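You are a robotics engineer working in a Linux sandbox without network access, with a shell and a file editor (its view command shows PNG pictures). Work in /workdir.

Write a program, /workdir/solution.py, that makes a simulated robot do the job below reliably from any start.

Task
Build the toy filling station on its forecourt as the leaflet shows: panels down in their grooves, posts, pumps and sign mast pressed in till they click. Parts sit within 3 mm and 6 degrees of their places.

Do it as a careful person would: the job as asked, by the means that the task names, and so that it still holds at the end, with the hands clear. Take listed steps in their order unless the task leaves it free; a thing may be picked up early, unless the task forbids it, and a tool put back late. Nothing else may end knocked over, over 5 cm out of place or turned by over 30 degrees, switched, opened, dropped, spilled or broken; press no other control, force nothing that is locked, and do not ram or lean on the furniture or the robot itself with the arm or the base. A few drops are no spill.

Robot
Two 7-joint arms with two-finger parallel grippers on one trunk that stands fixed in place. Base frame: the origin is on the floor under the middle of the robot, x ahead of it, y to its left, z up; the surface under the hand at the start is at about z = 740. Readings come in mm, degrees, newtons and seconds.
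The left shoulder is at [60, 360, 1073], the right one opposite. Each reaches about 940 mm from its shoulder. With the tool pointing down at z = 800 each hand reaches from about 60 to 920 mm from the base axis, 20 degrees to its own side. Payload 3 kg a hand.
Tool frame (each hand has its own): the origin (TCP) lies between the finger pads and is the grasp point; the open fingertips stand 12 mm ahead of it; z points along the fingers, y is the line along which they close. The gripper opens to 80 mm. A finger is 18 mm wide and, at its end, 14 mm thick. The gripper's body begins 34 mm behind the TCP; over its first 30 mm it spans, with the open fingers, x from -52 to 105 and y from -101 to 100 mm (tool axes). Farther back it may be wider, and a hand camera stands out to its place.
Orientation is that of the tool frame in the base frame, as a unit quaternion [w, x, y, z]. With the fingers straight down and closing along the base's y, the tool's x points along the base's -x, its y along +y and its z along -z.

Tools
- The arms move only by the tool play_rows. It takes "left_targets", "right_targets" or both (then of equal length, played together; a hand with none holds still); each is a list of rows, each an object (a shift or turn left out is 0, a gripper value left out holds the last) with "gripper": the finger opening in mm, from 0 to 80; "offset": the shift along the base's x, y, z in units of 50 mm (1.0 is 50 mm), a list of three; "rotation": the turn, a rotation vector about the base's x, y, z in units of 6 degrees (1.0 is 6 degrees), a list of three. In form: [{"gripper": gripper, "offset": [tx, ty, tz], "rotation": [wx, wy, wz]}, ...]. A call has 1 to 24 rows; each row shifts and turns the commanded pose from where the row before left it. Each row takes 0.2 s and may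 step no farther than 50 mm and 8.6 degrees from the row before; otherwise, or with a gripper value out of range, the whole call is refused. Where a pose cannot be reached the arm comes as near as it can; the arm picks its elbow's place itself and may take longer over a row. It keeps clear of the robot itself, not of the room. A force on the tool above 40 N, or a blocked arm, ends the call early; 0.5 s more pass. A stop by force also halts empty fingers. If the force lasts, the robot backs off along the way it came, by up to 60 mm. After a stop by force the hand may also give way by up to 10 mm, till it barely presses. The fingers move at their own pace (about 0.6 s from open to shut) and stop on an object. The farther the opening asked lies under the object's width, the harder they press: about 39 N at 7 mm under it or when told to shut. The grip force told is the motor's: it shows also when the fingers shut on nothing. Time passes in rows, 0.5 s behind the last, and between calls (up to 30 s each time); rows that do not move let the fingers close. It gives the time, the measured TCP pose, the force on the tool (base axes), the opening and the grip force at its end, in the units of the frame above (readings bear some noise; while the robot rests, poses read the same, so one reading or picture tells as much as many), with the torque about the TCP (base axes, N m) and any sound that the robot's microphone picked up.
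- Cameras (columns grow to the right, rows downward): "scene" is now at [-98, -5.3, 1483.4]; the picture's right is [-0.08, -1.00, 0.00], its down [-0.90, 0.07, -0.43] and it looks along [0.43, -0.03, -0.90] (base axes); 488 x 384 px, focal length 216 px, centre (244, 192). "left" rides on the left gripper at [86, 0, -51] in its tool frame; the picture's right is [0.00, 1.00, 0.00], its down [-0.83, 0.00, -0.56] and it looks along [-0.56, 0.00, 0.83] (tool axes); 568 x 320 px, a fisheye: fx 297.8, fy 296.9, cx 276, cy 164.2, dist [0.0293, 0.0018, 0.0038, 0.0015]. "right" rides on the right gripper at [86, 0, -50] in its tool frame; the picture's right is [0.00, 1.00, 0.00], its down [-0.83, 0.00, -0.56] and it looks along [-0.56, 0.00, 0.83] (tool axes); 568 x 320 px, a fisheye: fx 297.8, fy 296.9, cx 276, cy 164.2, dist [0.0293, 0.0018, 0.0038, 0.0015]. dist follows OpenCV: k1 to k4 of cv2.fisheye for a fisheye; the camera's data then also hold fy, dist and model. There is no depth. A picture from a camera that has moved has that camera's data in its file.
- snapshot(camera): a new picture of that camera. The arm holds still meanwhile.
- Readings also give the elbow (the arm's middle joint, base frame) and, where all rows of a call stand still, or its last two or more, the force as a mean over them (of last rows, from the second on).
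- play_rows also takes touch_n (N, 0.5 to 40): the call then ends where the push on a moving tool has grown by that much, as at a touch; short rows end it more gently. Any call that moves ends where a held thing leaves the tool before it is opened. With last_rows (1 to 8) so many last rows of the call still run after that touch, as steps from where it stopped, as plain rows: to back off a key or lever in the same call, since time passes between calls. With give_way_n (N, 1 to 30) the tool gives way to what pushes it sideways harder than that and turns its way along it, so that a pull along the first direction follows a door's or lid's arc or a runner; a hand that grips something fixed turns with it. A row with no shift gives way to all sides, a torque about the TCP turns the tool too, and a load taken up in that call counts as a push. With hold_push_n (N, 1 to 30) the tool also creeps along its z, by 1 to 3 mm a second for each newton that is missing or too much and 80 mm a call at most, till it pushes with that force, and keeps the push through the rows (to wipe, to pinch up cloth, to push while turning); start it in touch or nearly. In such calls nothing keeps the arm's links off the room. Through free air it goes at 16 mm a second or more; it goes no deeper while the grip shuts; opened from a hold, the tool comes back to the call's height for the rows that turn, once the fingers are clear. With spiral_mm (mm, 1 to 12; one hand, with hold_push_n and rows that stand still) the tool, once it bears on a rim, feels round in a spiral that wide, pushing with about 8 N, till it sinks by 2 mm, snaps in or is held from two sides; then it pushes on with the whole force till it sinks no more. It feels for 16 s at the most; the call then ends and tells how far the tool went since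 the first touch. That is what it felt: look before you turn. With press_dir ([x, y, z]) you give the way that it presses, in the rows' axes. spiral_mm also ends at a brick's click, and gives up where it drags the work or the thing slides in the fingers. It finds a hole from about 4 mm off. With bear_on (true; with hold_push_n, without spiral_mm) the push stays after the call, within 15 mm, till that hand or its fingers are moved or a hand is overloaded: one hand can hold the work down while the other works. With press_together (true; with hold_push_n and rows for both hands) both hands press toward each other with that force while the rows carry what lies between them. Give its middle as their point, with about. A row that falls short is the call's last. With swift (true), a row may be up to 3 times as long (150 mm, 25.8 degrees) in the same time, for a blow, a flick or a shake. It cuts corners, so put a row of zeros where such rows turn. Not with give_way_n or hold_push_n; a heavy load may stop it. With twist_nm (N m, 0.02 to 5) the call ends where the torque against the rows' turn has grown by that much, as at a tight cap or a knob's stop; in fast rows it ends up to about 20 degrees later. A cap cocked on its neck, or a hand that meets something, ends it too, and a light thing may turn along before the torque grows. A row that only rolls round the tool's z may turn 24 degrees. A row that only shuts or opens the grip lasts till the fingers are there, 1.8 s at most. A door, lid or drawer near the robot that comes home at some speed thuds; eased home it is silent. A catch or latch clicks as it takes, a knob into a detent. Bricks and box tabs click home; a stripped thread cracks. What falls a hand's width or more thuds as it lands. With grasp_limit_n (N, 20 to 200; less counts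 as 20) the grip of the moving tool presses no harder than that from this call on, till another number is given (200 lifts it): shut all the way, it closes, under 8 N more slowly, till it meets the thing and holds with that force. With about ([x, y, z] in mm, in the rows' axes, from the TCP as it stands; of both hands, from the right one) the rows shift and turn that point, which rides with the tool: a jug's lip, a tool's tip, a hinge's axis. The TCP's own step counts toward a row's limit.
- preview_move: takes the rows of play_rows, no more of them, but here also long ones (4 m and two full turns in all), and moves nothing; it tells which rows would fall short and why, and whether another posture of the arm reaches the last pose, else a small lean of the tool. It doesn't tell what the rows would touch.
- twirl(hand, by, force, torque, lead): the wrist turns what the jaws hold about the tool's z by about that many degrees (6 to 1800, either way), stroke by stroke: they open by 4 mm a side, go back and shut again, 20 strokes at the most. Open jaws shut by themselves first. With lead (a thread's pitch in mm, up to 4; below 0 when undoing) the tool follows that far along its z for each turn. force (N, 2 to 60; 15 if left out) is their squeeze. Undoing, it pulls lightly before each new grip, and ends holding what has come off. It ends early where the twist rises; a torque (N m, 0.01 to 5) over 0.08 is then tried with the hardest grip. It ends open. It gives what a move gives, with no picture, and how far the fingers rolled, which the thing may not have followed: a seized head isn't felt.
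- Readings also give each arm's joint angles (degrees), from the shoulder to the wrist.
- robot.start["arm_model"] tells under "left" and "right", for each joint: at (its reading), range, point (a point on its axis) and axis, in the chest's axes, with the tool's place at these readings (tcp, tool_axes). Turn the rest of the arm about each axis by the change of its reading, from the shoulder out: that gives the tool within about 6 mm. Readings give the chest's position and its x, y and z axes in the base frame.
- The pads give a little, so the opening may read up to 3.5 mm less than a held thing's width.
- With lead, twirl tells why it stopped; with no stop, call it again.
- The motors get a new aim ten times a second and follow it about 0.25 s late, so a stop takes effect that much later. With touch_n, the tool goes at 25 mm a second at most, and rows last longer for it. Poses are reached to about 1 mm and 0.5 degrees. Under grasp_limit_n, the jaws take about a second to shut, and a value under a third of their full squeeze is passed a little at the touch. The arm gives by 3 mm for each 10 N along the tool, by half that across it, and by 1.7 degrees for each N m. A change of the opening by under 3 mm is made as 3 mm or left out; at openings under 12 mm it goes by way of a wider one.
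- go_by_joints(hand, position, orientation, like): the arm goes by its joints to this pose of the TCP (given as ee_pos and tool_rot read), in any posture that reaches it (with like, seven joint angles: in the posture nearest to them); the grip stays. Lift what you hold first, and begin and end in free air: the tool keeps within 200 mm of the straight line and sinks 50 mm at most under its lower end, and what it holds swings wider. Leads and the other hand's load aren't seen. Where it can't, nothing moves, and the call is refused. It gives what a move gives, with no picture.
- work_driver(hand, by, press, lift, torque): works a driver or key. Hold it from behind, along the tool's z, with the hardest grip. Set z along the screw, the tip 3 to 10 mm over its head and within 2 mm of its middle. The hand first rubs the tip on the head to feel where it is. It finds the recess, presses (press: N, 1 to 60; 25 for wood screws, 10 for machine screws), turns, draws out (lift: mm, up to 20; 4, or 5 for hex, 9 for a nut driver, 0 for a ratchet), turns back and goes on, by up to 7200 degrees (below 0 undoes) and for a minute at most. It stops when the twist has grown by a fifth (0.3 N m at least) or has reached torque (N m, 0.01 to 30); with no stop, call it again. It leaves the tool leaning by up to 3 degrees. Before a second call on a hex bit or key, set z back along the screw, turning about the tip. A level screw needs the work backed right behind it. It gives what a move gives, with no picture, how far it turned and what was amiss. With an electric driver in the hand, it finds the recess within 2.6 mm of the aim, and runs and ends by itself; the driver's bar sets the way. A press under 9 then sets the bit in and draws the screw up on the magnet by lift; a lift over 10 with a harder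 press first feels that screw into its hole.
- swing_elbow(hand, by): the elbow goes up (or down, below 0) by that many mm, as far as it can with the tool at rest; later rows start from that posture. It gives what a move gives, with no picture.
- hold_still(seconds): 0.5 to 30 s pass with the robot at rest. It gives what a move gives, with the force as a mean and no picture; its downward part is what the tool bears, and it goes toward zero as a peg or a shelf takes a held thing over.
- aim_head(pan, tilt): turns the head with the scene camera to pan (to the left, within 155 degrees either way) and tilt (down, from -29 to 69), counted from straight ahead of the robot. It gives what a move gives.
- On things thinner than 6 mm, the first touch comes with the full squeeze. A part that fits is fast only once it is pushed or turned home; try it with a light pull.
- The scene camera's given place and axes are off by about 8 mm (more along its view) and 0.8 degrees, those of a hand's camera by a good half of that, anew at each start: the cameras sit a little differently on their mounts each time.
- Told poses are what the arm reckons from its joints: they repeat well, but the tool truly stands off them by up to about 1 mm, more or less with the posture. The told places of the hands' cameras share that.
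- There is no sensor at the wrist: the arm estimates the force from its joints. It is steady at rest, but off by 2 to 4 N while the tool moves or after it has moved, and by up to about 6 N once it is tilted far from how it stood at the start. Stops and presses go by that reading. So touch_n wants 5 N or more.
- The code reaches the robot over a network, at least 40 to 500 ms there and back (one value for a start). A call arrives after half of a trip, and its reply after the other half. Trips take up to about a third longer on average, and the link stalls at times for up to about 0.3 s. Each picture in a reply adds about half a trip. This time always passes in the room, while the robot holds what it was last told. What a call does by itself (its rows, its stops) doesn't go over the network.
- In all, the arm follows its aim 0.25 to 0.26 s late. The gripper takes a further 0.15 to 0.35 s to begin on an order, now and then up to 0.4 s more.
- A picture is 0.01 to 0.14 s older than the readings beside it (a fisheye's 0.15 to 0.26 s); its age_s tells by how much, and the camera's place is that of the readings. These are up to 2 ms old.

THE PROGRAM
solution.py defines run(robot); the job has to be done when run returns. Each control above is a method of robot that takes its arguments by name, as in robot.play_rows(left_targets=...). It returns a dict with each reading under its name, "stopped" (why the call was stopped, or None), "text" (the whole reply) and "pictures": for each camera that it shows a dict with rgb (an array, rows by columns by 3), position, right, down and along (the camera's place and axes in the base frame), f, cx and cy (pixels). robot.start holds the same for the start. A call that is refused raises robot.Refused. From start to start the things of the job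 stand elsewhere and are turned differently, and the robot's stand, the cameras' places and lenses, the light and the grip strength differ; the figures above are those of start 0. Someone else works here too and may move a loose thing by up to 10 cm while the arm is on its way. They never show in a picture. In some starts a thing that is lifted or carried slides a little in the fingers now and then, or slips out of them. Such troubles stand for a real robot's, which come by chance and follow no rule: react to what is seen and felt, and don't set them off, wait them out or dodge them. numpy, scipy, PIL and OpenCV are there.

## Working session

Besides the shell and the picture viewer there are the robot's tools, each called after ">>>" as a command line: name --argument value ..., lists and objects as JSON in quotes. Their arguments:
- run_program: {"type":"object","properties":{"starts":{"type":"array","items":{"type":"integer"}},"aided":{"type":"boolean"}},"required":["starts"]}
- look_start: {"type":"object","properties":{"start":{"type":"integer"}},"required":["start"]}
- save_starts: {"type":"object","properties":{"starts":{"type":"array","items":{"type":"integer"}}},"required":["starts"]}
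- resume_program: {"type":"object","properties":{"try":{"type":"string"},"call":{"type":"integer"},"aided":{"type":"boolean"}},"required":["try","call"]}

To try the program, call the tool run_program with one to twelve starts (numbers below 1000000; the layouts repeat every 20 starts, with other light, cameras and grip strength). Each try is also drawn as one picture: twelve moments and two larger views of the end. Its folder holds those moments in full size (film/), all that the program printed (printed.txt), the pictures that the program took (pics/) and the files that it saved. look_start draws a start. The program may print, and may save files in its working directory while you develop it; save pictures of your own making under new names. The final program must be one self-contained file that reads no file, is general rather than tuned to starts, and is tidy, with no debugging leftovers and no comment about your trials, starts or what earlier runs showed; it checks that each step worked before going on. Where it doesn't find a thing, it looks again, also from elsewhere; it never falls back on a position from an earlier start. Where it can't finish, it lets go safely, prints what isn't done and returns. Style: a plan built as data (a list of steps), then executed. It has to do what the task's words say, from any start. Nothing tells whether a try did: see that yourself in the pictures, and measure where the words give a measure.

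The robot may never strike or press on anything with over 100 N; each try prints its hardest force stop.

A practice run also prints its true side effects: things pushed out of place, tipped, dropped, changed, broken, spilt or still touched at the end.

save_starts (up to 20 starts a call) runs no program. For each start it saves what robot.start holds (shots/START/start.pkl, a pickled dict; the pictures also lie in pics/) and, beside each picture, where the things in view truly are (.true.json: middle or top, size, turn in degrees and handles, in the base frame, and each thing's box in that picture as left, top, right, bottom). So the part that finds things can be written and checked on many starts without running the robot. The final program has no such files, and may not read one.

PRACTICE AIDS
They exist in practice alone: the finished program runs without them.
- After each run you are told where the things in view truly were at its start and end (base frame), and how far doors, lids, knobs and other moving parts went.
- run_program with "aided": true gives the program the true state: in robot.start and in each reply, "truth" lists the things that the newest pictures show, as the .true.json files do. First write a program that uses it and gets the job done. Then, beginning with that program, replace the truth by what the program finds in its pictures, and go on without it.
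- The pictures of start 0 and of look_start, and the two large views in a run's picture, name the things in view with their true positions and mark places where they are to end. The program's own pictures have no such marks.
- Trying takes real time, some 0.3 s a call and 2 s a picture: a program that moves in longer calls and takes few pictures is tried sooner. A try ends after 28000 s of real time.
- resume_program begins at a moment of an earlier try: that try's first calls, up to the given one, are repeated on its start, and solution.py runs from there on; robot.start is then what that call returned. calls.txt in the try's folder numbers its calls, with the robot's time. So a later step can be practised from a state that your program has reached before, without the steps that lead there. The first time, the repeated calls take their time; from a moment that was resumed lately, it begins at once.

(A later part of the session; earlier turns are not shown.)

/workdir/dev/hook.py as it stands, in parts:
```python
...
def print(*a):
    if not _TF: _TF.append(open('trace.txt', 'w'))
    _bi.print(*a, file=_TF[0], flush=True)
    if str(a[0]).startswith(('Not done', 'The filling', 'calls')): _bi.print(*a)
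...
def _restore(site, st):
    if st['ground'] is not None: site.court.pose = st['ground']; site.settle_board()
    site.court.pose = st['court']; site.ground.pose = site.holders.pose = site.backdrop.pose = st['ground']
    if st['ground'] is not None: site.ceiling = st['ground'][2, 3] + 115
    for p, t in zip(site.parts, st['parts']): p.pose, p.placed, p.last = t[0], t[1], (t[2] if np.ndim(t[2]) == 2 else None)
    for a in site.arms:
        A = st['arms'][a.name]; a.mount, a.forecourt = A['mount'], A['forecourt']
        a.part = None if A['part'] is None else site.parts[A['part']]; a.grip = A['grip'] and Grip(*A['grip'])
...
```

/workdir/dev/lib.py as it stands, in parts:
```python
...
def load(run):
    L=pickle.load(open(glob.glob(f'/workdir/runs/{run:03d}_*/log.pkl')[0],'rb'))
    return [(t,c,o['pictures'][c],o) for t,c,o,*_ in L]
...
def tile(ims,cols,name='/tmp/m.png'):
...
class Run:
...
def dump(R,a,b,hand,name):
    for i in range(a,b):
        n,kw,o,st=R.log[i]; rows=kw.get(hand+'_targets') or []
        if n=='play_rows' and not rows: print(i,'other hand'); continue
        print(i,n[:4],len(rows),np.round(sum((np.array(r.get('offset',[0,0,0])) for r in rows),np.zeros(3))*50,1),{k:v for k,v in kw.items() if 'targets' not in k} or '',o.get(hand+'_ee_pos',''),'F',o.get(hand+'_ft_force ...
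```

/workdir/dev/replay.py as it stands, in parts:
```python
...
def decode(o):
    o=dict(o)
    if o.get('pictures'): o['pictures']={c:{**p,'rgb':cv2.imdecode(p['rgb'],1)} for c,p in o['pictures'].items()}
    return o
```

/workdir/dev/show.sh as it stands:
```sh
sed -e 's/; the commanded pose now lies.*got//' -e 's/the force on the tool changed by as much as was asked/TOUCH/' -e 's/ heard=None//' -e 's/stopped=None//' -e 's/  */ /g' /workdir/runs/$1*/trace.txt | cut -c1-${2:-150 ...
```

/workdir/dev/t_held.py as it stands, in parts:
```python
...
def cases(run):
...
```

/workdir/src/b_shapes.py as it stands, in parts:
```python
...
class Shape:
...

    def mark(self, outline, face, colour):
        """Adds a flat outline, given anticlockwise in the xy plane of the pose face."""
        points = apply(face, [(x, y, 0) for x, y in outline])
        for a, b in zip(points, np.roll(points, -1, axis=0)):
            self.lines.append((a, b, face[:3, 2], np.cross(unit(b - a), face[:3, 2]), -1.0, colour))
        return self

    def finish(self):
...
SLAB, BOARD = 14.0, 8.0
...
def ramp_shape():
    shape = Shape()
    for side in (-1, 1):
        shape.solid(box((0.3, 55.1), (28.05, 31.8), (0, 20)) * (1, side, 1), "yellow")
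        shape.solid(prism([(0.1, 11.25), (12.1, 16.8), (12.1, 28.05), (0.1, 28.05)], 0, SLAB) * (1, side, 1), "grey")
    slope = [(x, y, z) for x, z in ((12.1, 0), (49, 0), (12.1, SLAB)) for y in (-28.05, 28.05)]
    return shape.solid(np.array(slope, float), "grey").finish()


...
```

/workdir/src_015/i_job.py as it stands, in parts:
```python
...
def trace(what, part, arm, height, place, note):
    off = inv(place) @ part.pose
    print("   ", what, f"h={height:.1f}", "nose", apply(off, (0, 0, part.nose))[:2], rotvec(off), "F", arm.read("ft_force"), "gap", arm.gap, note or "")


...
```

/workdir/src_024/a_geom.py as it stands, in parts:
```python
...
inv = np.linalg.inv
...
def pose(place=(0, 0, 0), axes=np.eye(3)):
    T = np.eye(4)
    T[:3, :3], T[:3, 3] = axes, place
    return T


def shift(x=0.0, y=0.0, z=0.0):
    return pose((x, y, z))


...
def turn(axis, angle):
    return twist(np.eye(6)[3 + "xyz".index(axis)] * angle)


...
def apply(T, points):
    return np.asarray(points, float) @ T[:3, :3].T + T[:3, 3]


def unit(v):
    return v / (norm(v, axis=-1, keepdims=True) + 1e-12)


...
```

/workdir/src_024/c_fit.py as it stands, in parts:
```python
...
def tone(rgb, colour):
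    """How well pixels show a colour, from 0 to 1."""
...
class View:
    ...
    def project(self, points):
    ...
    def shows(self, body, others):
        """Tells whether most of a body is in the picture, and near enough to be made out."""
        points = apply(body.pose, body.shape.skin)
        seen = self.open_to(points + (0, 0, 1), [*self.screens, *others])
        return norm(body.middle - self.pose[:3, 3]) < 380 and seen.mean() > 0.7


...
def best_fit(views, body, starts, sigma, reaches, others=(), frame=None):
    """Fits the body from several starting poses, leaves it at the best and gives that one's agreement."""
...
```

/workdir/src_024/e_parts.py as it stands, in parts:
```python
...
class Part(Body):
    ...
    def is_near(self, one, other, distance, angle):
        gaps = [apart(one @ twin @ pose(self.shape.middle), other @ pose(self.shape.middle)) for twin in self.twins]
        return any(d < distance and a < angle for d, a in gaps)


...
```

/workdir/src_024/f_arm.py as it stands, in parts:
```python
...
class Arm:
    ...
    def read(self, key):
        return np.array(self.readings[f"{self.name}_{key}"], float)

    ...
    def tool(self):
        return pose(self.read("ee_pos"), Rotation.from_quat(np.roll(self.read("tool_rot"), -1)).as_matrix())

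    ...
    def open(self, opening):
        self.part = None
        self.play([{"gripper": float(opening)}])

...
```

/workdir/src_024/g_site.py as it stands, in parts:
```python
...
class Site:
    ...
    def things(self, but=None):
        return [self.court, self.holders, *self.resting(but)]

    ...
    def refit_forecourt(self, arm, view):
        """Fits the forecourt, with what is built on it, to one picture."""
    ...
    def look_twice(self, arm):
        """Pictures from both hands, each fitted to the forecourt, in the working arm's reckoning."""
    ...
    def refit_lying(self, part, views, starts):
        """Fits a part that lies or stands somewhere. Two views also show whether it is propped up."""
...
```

```bash
cd /workdir && python - <<'EOF'
import cv2,numpy as np
d='runs/025_start305/pics/'
names=['539_right','554_left','566_left','595_left','613_right','620_right']
ims=[]
for n in names:
    im=cv2.imread(d+n+'.png')[::-1,::-1].copy(); cv2.putText(im,n,(2,14),0,.5,(255,0,255),1); ims.append(im)
cv2.imwrite('/tmp/t.png',np.vstack([np.hstack(ims[i:i+2]) for i in range(0,len(ims),2)]))
EOF
cat > solution.py <<'EOF'
import numpy as np
def show(tag, r):
    for h in ('left','right'): print(tag, h, r.get(h+'_ee_pos'), r.get(h+'_tool_rot'), r.get(h+'_ft_force'), r.get(h+'_finger_gap'), r.get('stopped'), r.get('heard'))
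def run(robot):
    show('start', robot.start)
    for c in ('left', 'right'):
        r = robot.snapshot(camera=c); print([t for t in r['truth'] if 'ramp' in t['name']])
EOF
```

```text
(no output)
```

View /tmp/t.png

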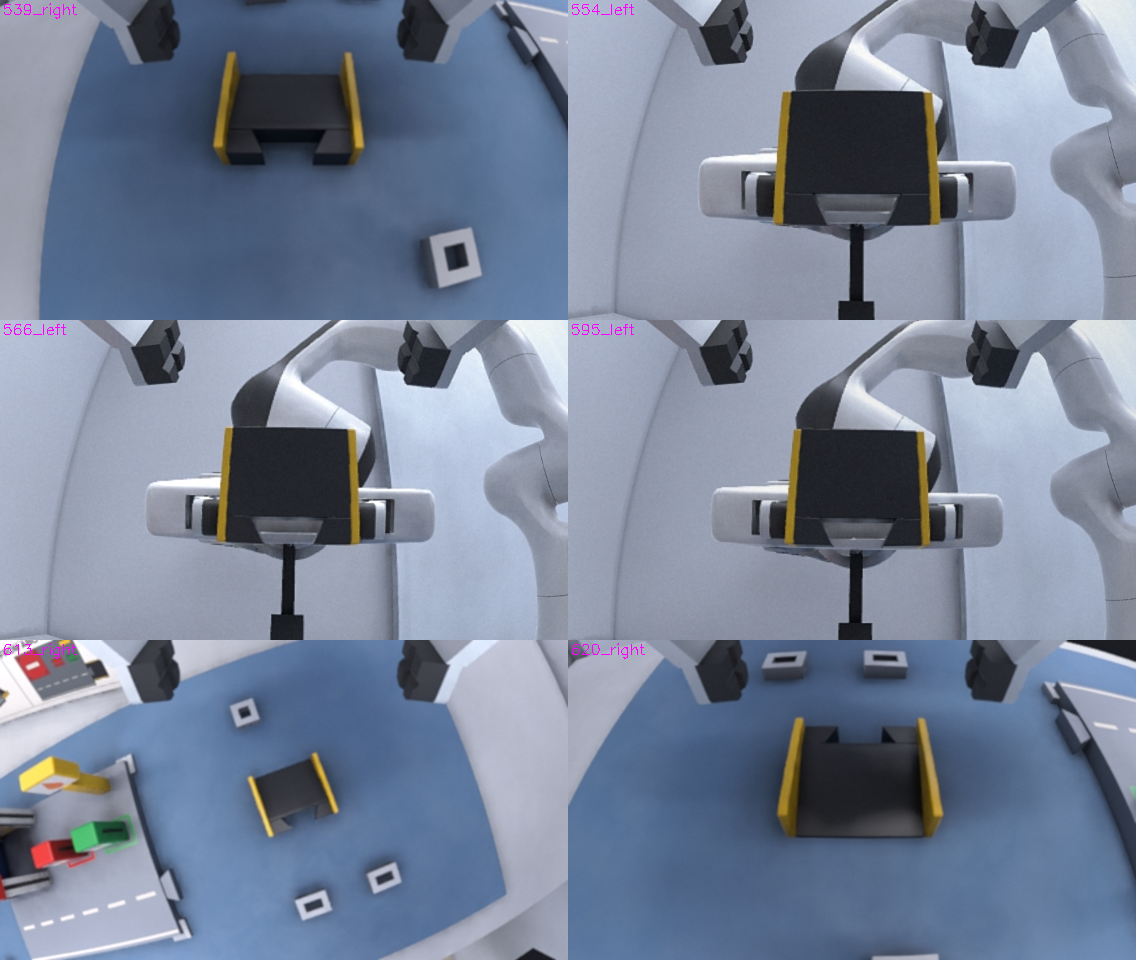

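```bash
cd /workdir && cp final_025.py solution.py && cat dev/t_held.py; sed -n 1,60p dev/hook.py; ls runs | tr '\n' ' ' | cut -c1-1800; du -sh runs; df -h /workdir | tail -1
```

```text
"""Candidates of the held-part fit against the truth: python dev/t_held.py OUT RUN..."""
import sys,re; A=sys.argv[1:]
exec(open('/workdir/dev/lib.py').read())
KEY = dict(zip([p.name for p in leaflet()], ['post']*4+['wall','window','door','roof','mast','red toy','green toy','ramp']))
def cases(run):
    R=Run(run); L=open(R.d+'/trace.txt').read().split('\n')
    for l in L:
        m=re.match(r'\s*\[(\d+)\] held (\S+) (\S+)',l)
        if not m: continue
        n=int(m[1]); two=m[3]!='moved'; first=n-1 if two else n
        try: site=R.site(first-1)
        except Exception as e: continue
        _restore(site,R.log[first][3])
        arm=next((a for a in site.arms if a.part),None)
        if not arm: continue
        snaps=iter(range(first,n+1)); site.robot.snapshot=lambda camera: RP.decode(R.log[next(snaps)][2]); site.robot.play_rows=lambda **k: R.log[first-1][2]
        if two: views=site.look_twice(arm)
        else:
            view=site.other(arm).look(); view.screens+=arm.bodies(arm.tool)[:2]; views=[view]
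        T=[t for k in range(first,n+1) for t in tr(R.log[k][2],KEY[arm.part.name])]
        if not T: continue
        t=min(T,key=lambda t:norm(arm.tool[:3,3]-t[0]))
        yield n,site,arm,views,(0.7 if two else 2.0),t
if __name__=='__main__':
  out=[]
  for run in A[1:]:
    for n,site,arm,views,loose,t in cases(run):
        part,tool=arm.part,arm.tool; thought=tool@inv(arm.grip.pose); Lw=inv(arm.grip.pose)[:3,2]; C=[]
        if part.colour!='grey' and norm(apply(thought,part.shape.middle)-t[0])<3: continue
        for w,a in [(0,0),(0,4),(0,-4),*[(w,0) for w in (-21,-14,-7,7,14,21)]]:
            st=tool@shift(Lw[0]*w,0,Lw[2]*w)@turn('y',a)@inv(tool)@thought
            f=best_fit(views,part,[st],(2,loose,2,.3,2,.3),(7,4,3,2),site.things(),tool)
            d=inv(tool)@part.pose@inv(thought)@tool
            C.append((w,a,f,norm(d[:3,3]),rotvec(d)[1],norm(part.middle-t[0]),clearance([part],[Body(HAND,tool)])))
        out.append((run,n,part.name,len(views),norm(apply(thought,part.shape.middle)-t[0]),np.array(C)))
    pickle.dump(out,open(A[0],'wb'))


# ======== development hooks
import pickle as _pk, time as _time
np.set_printoptions(suppress=True, precision=2, linewidth=170)
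SITES = []; RESUME = None
import builtins as _bi
_TF = []
def print(*a):
    if not _TF: _TF.append(open('trace.txt', 'w'))
    _bi.print(*a, file=_TF[0], flush=True)
    if str(a[0]).startswith(('Not done', 'The filling', 'calls')): _bi.print(*a)
def _state():
    if not SITES: return None
    s = SITES[-1]
    return dict(court=s.court.pose, ground=s.ground.pose, parts=[(p.pose, p.placed, p.last) for p in s.parts],
        arms={a.name: dict(mount=a.mount, camera=a.camera, forecourt=a.forecourt, part=a.part and s.parts.index(a.part),
                           grip=a.grip and (a.grip.pose, a.grip.width)) for a in s.arms})
def _restore(site, st):
    if st['ground'] is not None: site.court.pose = st['ground']; site.settle_board()
    site.court.pose = st['court']; site.ground.pose = site.holders.pose = site.backdrop.pose = st['ground']
    if st['ground'] is not None: site.ceiling = st['ground'][2, 3] + 115
    for p, t in zip(site.parts, st['parts']): p.pose, p.placed, p.last = t[0], t[1], (t[2] if np.ndim(t[2]) == 2 else None)
    for a in site.arms:
        A = st['arms'][a.name]; a.mount, a.forecourt = A['mount'], A['forecourt']
        a.part = None if A['part'] is None else site.parts[A['part']]; a.grip = A['grip'] and Grip(*A['grip'])
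class _Log:
    def __init__(s, robot):
        s._r = robot; s.start = robot.start; s.Refused = robot.Refused; s.n = 0
        s.f = open('log.pkl', 'wb')
        if RESUME:
            s.start = RESUME['start']
        s._put('start', {}, s.start, None)
    def _put(s, name, kw, o, st):
        o = dict(o)
        if o.get('pictures'):
            o['pictures'] = {c: {**p, 'rgb': cv2.imencode('.png', p['rgb'])[1]} for c, p in o['pictures'].items()}
        _pk.dump((name, kw, o, st), s.f); s.f.flush()
    def __getattr__(s, name):
        def call(**kw):
            st = _state(); s.n += 1
            try: o = getattr(s._r, name)(**kw)
            except s.Refused as e:
                s._put(name, kw, {'refused': str(e)}, st); print(f'   [{s.n}] {name} REFUSED {e}'); raise
            s._put(name, kw, o, st)
            if o.get('truth'): s.truth = o['truth']
            if o.get('stopped') or o.get('heard'): print(f'   [{s.n}] {name} stopped={o.get("stopped")} heard={o.get("heard")}')
            if name == 'play_rows':
                for l in o['text'].split('\n'):
                    if 'out of reach' in l: print(f'   [{s.n}]', l[l.index('(row'):][:110])
            return o
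        return call
def p6(T): return np.round(np.r_[T[:3, 3], rotvec(T)], 2)
_init, _survey = Site.__init__, Site.survey
def _init2(s, *a): _init(s, *a); SITES.append(s)
def _survey2(s):
    if not RESUME: return _survey(s)
    s.left.readings.update({k: v for k, v in LOG._r.start.items() if k != 'pictures'}); _restore(s, RESUME['state']); s.readings['clicks'] = sum(p.placed and p.clicks for p in s.parts)
Site.__init__, Site.survey = _init2, _survey2
_run = run
002_start1 003_start0 004_start0 005_start0 006_start0 007_start0 008_start0 009_start1 009_start6 009_start7 010_start4 011_start4 012_start4 013_start4 014_start20 014_start21 014_start22 014_start23 015_start24 015_start25 015_start26 015_start27 015_start28 015_start29 015_start30 015_start31 015_start32 015_start33 015_start34 015_start35 016_start100 016_start101 016_start102 016_start103 017_start36 017_start37 017_start38 017_start39 017_start40 017_start41 017_start42 017_start43 017_start44 017_start50 017_start53 017_start54 018_start105 018_start106 018_start107 018_start108 018_start109 018_start111 018_start112 018_start115 019_start109 020_start109 021_start104 021_start110 021_start113 021_start114 021_start116 021_start117 021_start118 021_start119 022_start114 023_start200 023_start201 023_start202 023_start203 023_start204 023_start205 023_start206 023_start207 023_start208 023_start209 023_start210 023_start211 024_start202 024_start212 024_start213 024_start214 024_start215 024_start216 024_start217 024_start218 024_start219 024_start220 024_start221 024_start222 025_start300 025_start301 025_start302 025_start303 025_start304 025_start305 025_start306 025_start307 025_start308 025_start309 025_start310 025_start311 026_start301 026_start305 027_start301 
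4.8G	runs
/dev/vda        252G  6.2G   75G   8% /
```

```bash
cd /workdir && cat > dev/t_flip.py <<'EOF'
"""Shares of look-alike attitudes in the picture before a grasp."""
import sys; A=sys.argv[1:]
exec(open('/workdir/dev/lib.py').read())
def takes(run):
    R=Run(run)
    for n in R.snaps:
        if n+6<len(R.log) and R.log[n+2][1].get('touch_n')==12 and R.log[n+1][0]=='play_rows':
            hand=R.log[n][1]['camera']; k=R.log[n+5][3]['arms'][hand]['part']
            if k is None: continue
            site,arm,view=R.site(n); yield n,site,arm,view,site.parts[k]
def flips(part):
    c=pose(part.shape.middle)
    return {a:c@turn(a,180)@inv(c) for a in 'xyz'}
if __name__=='__main__':
  out=[]
  for run in A:
    for n,site,arm,view,part in takes(run):
        if part.holder is not None and part.is_near(part.pose,site.court.pose@part.holder,12,20): continue
        if part.name=='roof': continue
        p0=part.pose; row=[site.refit_lying(part,[view],[p0])]
        for a,F in flips(part).items():
            row.append(site.refit_lying(part,[view],[p0@F]))
        out.append((part.name,run,n,np.round(row,2)))
  for o in sorted(out,key=lambda o:o[0]): print(*o)
EOF
python dev/t_flip.py $(ls runs | grep "^02[346]_") > /tmp/flip.txt 2>&1; awk '{print}' /tmp/flip.txt | grep "^ramp" | sed 's/_start/:/' ; python - <<'EOF'
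import re,numpy as np
for k in ('post','red pump','green pump','sign'):
    r=np.array([[float(x) for x in l[l.index('[')+1:l.index(']')].split()] for l in open('/tmp/flip.txt') if l.startswith(k)])
    if len(r): print(k,len(r),'own min/mean',r[:,0].min(),r[:,0].mean().round(2),'margin min',(r[:,:1]-r[:,1:]).min(0).round(2),'mean',(r[:,:1]-r[:,1:]).mean(0).round(2))
EOF
```

```text
ramp 023:200 516 [0.81 0.56 0.5  0.49]
ramp 023:201 524 [0.78 0.53 0.49 0.49]
ramp 023:203 531 [0.66 0.51 0.36 0.33]
ramp 023:203 549 [0.67 0.   0.   0.45]
ramp 023:204 501 [0.5  0.66 0.38 0.39]
ramp 023:205 496 [0.77 0.52 0.47 0.48]
ramp 023:206 536 [0.71 0.56 0.35 0.36]
ramp 023:207 547 [0.81 0.56 0.54 0.48]
ramp 023:208 561 [0.73 0.53 0.45 0.46]
ramp 023:209 519 [0.77 0.53 0.48 0.46]
ramp 023:210 495 [0.8  0.59 0.54 0.49]
ramp 023:211 609 [0.74 0.53 0.46 0.47]
ramp 024:202 502 [0.74 0.54 0.48 0.45]
ramp 024:212 522 [0.77 0.55 0.5  0.45]
ramp 024:213 542 [0.76 0.53 0.47 0.48]
ramp 024:214 515 [0.75 0.51 0.44 0.48]
ramp 024:215 540 [0.81 0.56 0.53 0.46]
ramp 024:216 488 [0.72 0.5  0.47 0.48]
ramp 024:217 508 [0.83 0.57 0.54 0.49]
ramp 024:218 580 [0.76 0.44 0.42 0.42]
ramp 024:219 521 [0.81 0.57 0.54 0.48]
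ramp 024:220 571 [0.72 0.54 0.45 0.47]
ramp 024:221 506 [0.76 0.56 0.47 0.47]
ramp 024:222 520 [0.71 0.45 0.33 0.43]
ramp 026:301 570 [0.72 0.51 0.46 0.47]
ramp 026:305 528 [0.73 0.52 0.44 0.46]
post 1 own min/mean 0.84 0.84 margin min [0.26 0.26 0.  ] mean [0.26 0.26 0.  ]
red pump 27 own min/mean 0.61 0.72 margin min [ 0.13  0.13 -0.01] mean [0.44 0.44 0.  ]
green pump 26 own min/mean 0.67 0.76 margin min [ 0.49  0.49 -0.01] mean [ 0.53  0.53 -0.  ]
sign 28 own min/mean 0.55 0.74 margin min [ 0.46  0.46 -0.02] mean [0.64 0.64 0.  ]
```

```bash
cd /workdir && sh dev/show.sh 023_start204 170 | awk '/== ramp/,0' | head -40; python - <<'EOF'
exec(open('/workdir/dev/lib.py').read())
bad=0
for run in sorted(r for r in os.listdir('runs') if r[:3] in ('023','024','026')):
    R=Run(run); last={}
    for n in R.snaps[-6:]:
        for t in R.log[n][2].get('truth') or []:
            if any(k in t['name'] for k in ('ramp','panel','pump','mast','roof','post')): last[t['name']]=t['tilt']
    if max(last.values())>2: print(run,last)
ims=[]
for run in sorted(r for r in os.listdir('runs') if r[:3]=='025'):
    f=sorted(glob.glob(f'runs/{run}/pics/*_right.png'))[-1]; im=cv2.imread(f)[::-1,::-1,::-1][:,130:520].copy(); cv2.putText(im,run[-3:],(2,14),0,.5,(255,0,255),1); ims.append(im)
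tile(ims,4)
EOF
```

```text
== ramp 842.3
 [496] route 11.6s r w54.8 at[28. 28. 4.] lean30 yaw7 c5.6+0.5 -> l w63.6 at[27. 0. 14.] lean0 yaw-90 c1.6+0.1 meet [ 484. -179. 964.]
 [501] refit_lying ramp 0.50 v=1 n=1 [ 360. -258. 757.] err 2 tilt 180/0 d=132
 [501] refit_lying ramp 0.50 v=1 n=5 [ 360. -258. 757.] err 2 tilt 180/0 d=132
 [508] route 1.0s -> l w63.6 at[27. 0. 14.] lean0 yaw-90 c1.6+0.1 meet [ 484. -179. 964.]
 [517] held 0.39/172 moved [-0.03 -0.61 -0.14 0.28 0.15 -0.39] gap 54.9
 [530] vantage yaw135 lean26 d288
 [535] refit_forecourt right 0.71 [0.47 2.05 0.51 0.2 0.04 0.12]
 [535] held 0.35/134 0.49/123 moved [-1.2 0.32 0.34 0.11 1.59 0.31] gap 63.4
 [542] push h=9.7 nose [-0.11 -0.3 ] [-0.04 0.47 -0.17] F [ 1.8 1.8 -3. ] 
 [543] push h=1.2 nose [ 0.1 -0.5] [-0.04 0.47 -0.17] F [ 2.1 0.5 -1.6] 
 [552] refit_forecourt right 0.71 [-0.01 2.12 0.41 0.28 0.06 0.04]
 [552] sits [ 0.03 -0.01 -0.19 -0.44 -0.36 -0.31]
 [556] go_by_joints left True [532. -28. 948.] elbow [ 276.9 220.1 1272.9]
 [558] refit_lying red pump 0.65 v=1 n=5 [528. -41. 784.] err 1 tilt 0/0 d=254
 [558] refit_lying green pump 0.63 v=1 n=5 [529. -97. 784.] err 1 tilt 1/0 d=268
 [558] refit_lying ramp 0.60 v=1 n=5 [ 465. -154. 758.] err 1 tilt 0/180 d=313
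 [563] refit_lying green pump 0.65 v=1 n=5 [527. -96. 784.] err 1 tilt 0/0 d=257
 [563] refit_lying ramp 0.59 v=1 n=1 [ 463. -153. 758.] err 2 tilt 1/180 d=300
 [563] refit_lying ramp 0.59 v=1 n=5 [ 463. -153. 758.] err 1 tilt 1/180 d=300
The filling station is built.
calls 565 cpu 118 wall 1468
023_start202 {'red door panel': 0, 'blue window panel': 0, 'yellow wall panel': 0, 'red shop roof': 0, 'black toy ramp': 0, 'grooved post': 3, 'red toy fuel pump': 90, 'green toy fuel pump': 90, 'yellow sign mast': 90}
023_start204 {'red door panel': 0, 'blue window panel': 0, 'yellow wall panel': 0, 'red shop roof': 0, 'black toy ramp': 180, 'grooved post': 0, 'red toy fuel pump': 0, 'green toy fuel pump': 0, 'yellow sign mast': 0}
(972, 1576, 3)
```

View /tmp/m.png

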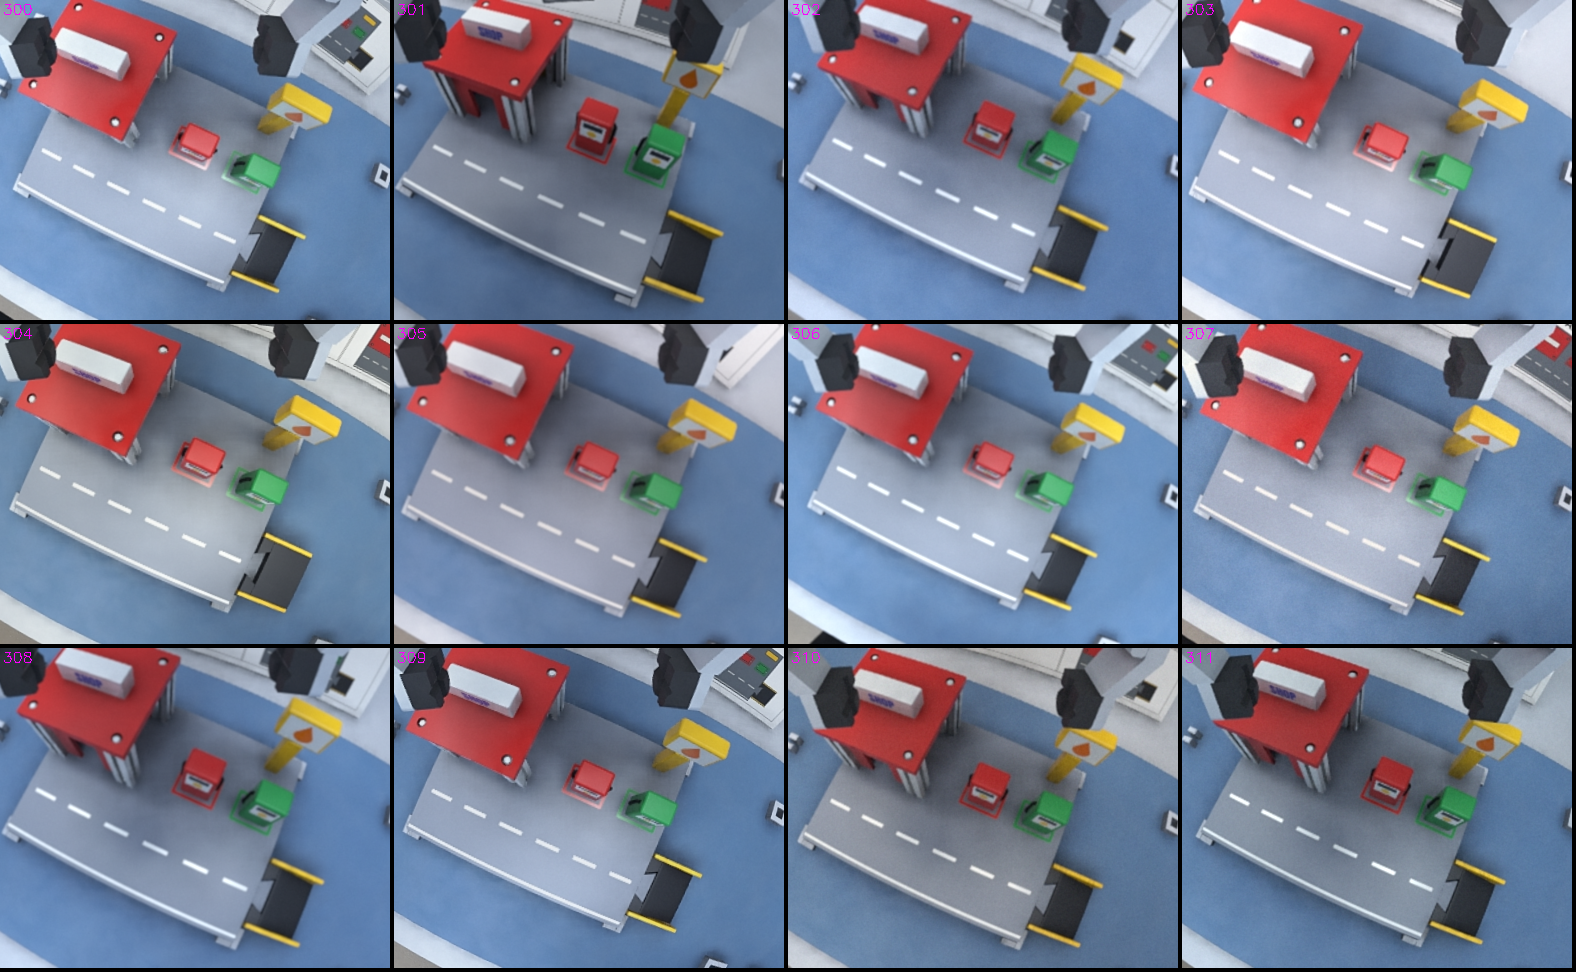

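```bash
cd /workdir && python - <<'EOF'
import glob
def sub(k, a, b):
    path=glob.glob(f'src/{k}*.py')[0]
    s=open(path).read(); assert s.count(a)==1,(path,a,s.count(a)); open(path,'w').write(s.replace(a,b))
sub('b_','''    def mark(self, outline, face, colour):
        """Adds a flat outline, given anticlockwise in the xy plane of the pose face."""
        points = apply(face, [(x, y, 0) for x, y in outline])
        for a, b in zip(points, np.roll(points, -1, axis=0)):
            self.lines.append((a, b, face[:3, 2], np.cross(unit(b - a), face[:3, 2]), -1.0, colour))
        return self
''','''    def seam(self, start, end, face, colour):
        """Adds a line in the xy plane of the pose face, with the colour to its left."""
        a, b = apply(face, [(*start, 0), (*end, 0)])
        self.lines.append((a, b, face[:3, 2], np.cross(unit(b - a), face[:3, 2]), -1.0, colour))

    def mark(self, outline, face, colour):
        """Adds a flat patch of colour, with its outline given anticlockwise."""
        for start, end in itertools.pairwise([*outline, outline[0]]):
            self.seam(start, end, face, colour)
''')
sub('b_','''    slope = [(x, y, z) for x, z in ((12.1, 0), (49, 0), (12.1, SLAB)) for y in (-28.05, 28.05)]
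''','''    for face, length in ((shift(z=SLAB), 12.1), (shift(12.1, 0, SLAB) @ turn("y", 20.8), 39.5), (turn("x", 180), 49)):
        shape.seam((0, 28.05), (length, 28.05), face, "yellow")
        shape.seam((length, -28.05), (0, -28.05), face, "yellow")
    slope = [(x, y, z) for x, z in ((12.1, 0), (49, 0), (12.1, SLAB)) for y in (-28.05, 28.05)]
''')
EOF
python dev/t_flip.py $(ls runs | grep "^02[346]_") > /tmp/flip.txt 2>&1; grep "^ramp" /tmp/flip.txt | sed 's/_start/:/' | awk '{printf "%s %s %s %s | ", $2,$4,$5,$6} NR%3==0{print ""}'; echo; python - <<'EOF'
import json,glob
for s in range(20):
    T={t['name']:t.get('tilt') for f in glob.glob(f'/workdir/shots/{s}/pics/*.true.json') for t in (lambda j: j if isinstance(j,list) else j.get('things',[]))(json.load(open(f)))}
    print(s,T.get('black toy ramp'),end='; ')
EOF
```

```text
023:200 [0.8 0.51 0.45 | 023:201 [0.77 0.48 0.44 | 023:203 [0.68 0.44 0.3 | 
023:203 [0.72 0. 0. | 023:204 [0.43 0.7 0.32 | 023:205 [0.78 0.46 0.43 | 
023:206 [0.68 0.48 0.31 | 023:207 [0.79 0.51 0.48 | 023:208 [0.75 0.47 0.4 | 
023:209 [0.74 0.48 0.43 | 023:210 [0.82 0.52 0.48 | 023:211 [0.75 0.49 0.41 | 
024:202 [0.76 0.49 0.43 | 024:212 [0.7 0.5 0.44 | 024:213 [0.75 0.48 0.42 | 
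024:214 [0.73 0.45 0.39 | 024:215 [0.83 0.5 0.48 | 024:216 [0.75 0.46 0.42 | 
024:217 [0.82 0.51 0.48 | 024:218 [0.76 0.39 0.37 | 024:219 [0.79 0.5 0.48 | 
024:220 [0.68 0.48 0.4 | 024:221 [0.77 0.5 0.43 | 024:222 [0.72 0.39 0.3 | 
026:301 [0.73 0.46 0.41 | 026:305 [0.77 0.47 0.39 | 
0 0; 1 0; 2 0; 3 0; 4 0; 5 0; 6 0; 7 0; 8 0; 9 0; 10 0; 11 0; 12 0; 13 0; 14 0; 15 0; 16 0; 17 0; 18 0; 19 0; 
```

```bash
cd /workdir && cat > dev/t_flip2.py <<'EOF'
"""Margins against the flipped attitude at the seat check, in the review and in the hand."""
import sys,re; B=sys.argv[1:]; __name__='x'; exec(open('/workdir/dev/t_held.py').read())
def flip(part):
    c=pose(part.shape.middle); return c@turn('x',180)@inv(c)
out=[]
for run in B:
    R=Run(run); L=open(R.d+'/trace.txt').read().split('\n')
    for l in L:
        m=re.match(r'\s*\[(\d+)\] sits',l)
        if not m: continue
        n=int(m[1])
        if R.log[n][0]!='snapshot' or R.log[n-1][0]!='snapshot': continue
        site=R.site(n-2); _restore(site,R.log[n-1][3]); arm=site.left if R.log[n-1][1]['camera']=='left' else site.right
        snaps=iter((n-1,n)); site.robot.snapshot=lambda camera: RP.decode(R.log[next(snaps)][2]); site.robot.play_rows=lambda **k: R.log[n-2][2]
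        views=site.look_twice(arm); part=next(p for p in site.parts if not p.placed); place=site.court.pose@part.place
        r=[best_fit(views,part,[at],(2,2,3,2,2,2),(8,5,3,2),site.things(part)) for at in (place,place@flip(part))]
        out.append(('seat',part.name.rstrip(' 1234'),run,n,*r))
    for n in R.snaps[-2:]:
        site,arm,view=R.site(n); site.refit_forecourt(arm,view)
        for part in site.parts:
            if part.placed and view.shows(part,site.things(part)):
                p0=part.pose; r=[site.refit_lying(part,[view],[at]) for at in (p0,p0@flip(part))]; part.pose=p0
                out.append(('review',part.name.rstrip(' 1234'),run,n,*r))
    for n,site,arm,views,loose,t in cases(run):
        part=arm.part
        if part.name!='ramp': continue
        p0=arm.tool@inv(arm.grip.pose)
        r=[best_fit(views,part,[at],(2,loose,2,.3,2,.3),(7,4,3,2),site.things(),arm.tool) for at in (p0,p0@flip(part))]
        out.append((f'held{len(views)}',part.name,run,n,*r))
pickle.dump(out,open('/tmp/flip2.pkl','wb'))
for k in sorted({o[:2] for o in out}):
    S=[o for o in out if o[:2]==k]; m=np.array([o[4]-o[5] for o in S]); i=np.argsort(m)
    print(k,len(S),'own',np.round(np.percentile([o[4] for o in S],[0,10,50]),2),'margin',np.round(m[i[:4]],2),'median %.2f'%np.median(m),S[i[0]][2:4])
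EOF
time python dev/t_flip2.py $(ls runs | grep "^02[346]_" | grep -v 023_start202) 2>&1 | tail -30
```

```text
('held1', 'ramp') 2 own [0.31 0.36 0.56] margin [-0.4   0.29] median -0.06 ('023_start204', 517)
('held2', 'ramp') 31 own [0.36 0.56 0.61] margin [-0.35  0.15  0.18  0.18] median 0.22 ('023_start204', 535)
('review', 'green pump') 50 own [0.59 0.62 0.75] margin [0.59 0.6  0.6  0.6 ] median 0.75 ('024_start220', 612)
('review', 'ramp') 50 own [0.59 0.64 0.69] margin [-0.19 -0.16 -0.05 -0.03] median 0.06 ('023_start204', 563)
('review', 'red pump') 50 own [0.4  0.56 0.74] margin [0.4  0.53 0.55 0.55] median 0.74 ('024_start220', 612)
('review', 'roof') 50 own [0.76 0.81 0.87] margin [0.76 0.78 0.8  0.81] median 0.87 ('024_start221', 545)
('review', 'sign mast') 50 own [0.63 0.69 0.75] margin [0.63 0.63 0.64 0.68] median 0.75 ('023_start210', 537)
('seat', 'blue window') 25 own [0.64 0.68 0.74] margin [0.02 0.03 0.04 0.05] median 0.08 ('023_start211', 278)
('seat', 'green pump') 25 own [0.76 0.77 0.83] margin [0.44 0.45 0.46 0.48] median 0.54 ('026_start301', 565)
('seat', 'post') 100 own [0.61 0.68 0.76] margin [-0.01  0.02  0.03  0.05] median 0.12 ('023_start203', 90)
('seat', 'ramp') 25 own [0.43 0.64 0.68] margin [-0.29  0.06  0.09  0.09] median 0.19 ('023_start204', 552)
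('seat', 'red door') 25 own [0.78 0.82 0.84] margin [0.2  0.21 0.22 0.22] median 0.25 ('024_start213', 318)
('seat', 'red pump') 25 own [0.65 0.71 0.76] margin [0.33 0.33 0.34 0.38] median 0.46 ('023_start200', 453)
('seat', 'roof') 25 own [0.78 0.83 0.85] margin [0.67 0.79 0.8  0.8 ] median 0.84 ('023_start207', 367)
('seat', 'sign mast') 25 own [0.65 0.67 0.71] margin [0.38 0.42 0.43 0.43] median 0.50 ('024_start222', 416)
('seat', 'yellow wall') 25 own [0.76 0.79 0.85] margin [-0.04 -0.04 -0.03 -0.02] median 0.00 ('024_start217', 237)
real	9m9.234s
user	9m8.519s
sys	0m0.617s
```

```bash
cd /workdir && python - <<'EOF'
exec(open('/workdir/dev/lib.py').read())
ims=[]
for run in ('301','304','308','310'):
  for side in ('left','right'):
    f=sorted(glob.glob(f'runs/025_start{run}/pics/*_{side}.png'))[-1]; v=cv2.imread(f)[::-1,::-1,::-1]
    m=tone(v.astype(float),'green')>.9; y,x=np.nonzero(m[:,150:480]); cx,cy=int(np.median(x))+150-25,int(np.median(y))
    im=cv2.resize(np.ascontiguousarray(v[max(cy-50,0):cy+45,cx-65:cx+65]),None,fx=3,fy=3,interpolation=cv2.INTER_CUBIC); cv2.putText(im,run+side,(2,14),0,.5,(255,0,255),1); ims.append(im)
v=cv2.imread('runs/025_start301/pics/267_left.png')[::-1,::-1,::-1]; ims.append(cv2.resize(np.ascontiguousarray(v[:320,:190]),None,fx=2,fy=2,interpolation=cv2.INTER_CUBIC))
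R=Run('024_start213')
import sys; sys.argv=['']
for n in R.snaps:
    if n+6<len(R.log) and R.log[n+2][1].get('touch_n')==12:
        hand=R.log[n][1]['camera']; k=R.log[n+5][3]['arms'][hand]['part']
        if k in (9,10):
            site,arm,view=R.site(n); c=view.project(site.parts[k].middle).astype(int)
            ims.append(cv2.resize(np.ascontiguousarray(view.rgb[max(c[1]-70,0):c[1]+70,c[0]-70:c[0]+70][::-1,::-1]).astype(np.uint8),None,fx=4,fy=4,interpolation=cv2.INTER_CUBIC))
tile(ims,4)
EOF
```

```text
(1222, 1576, 3)
```

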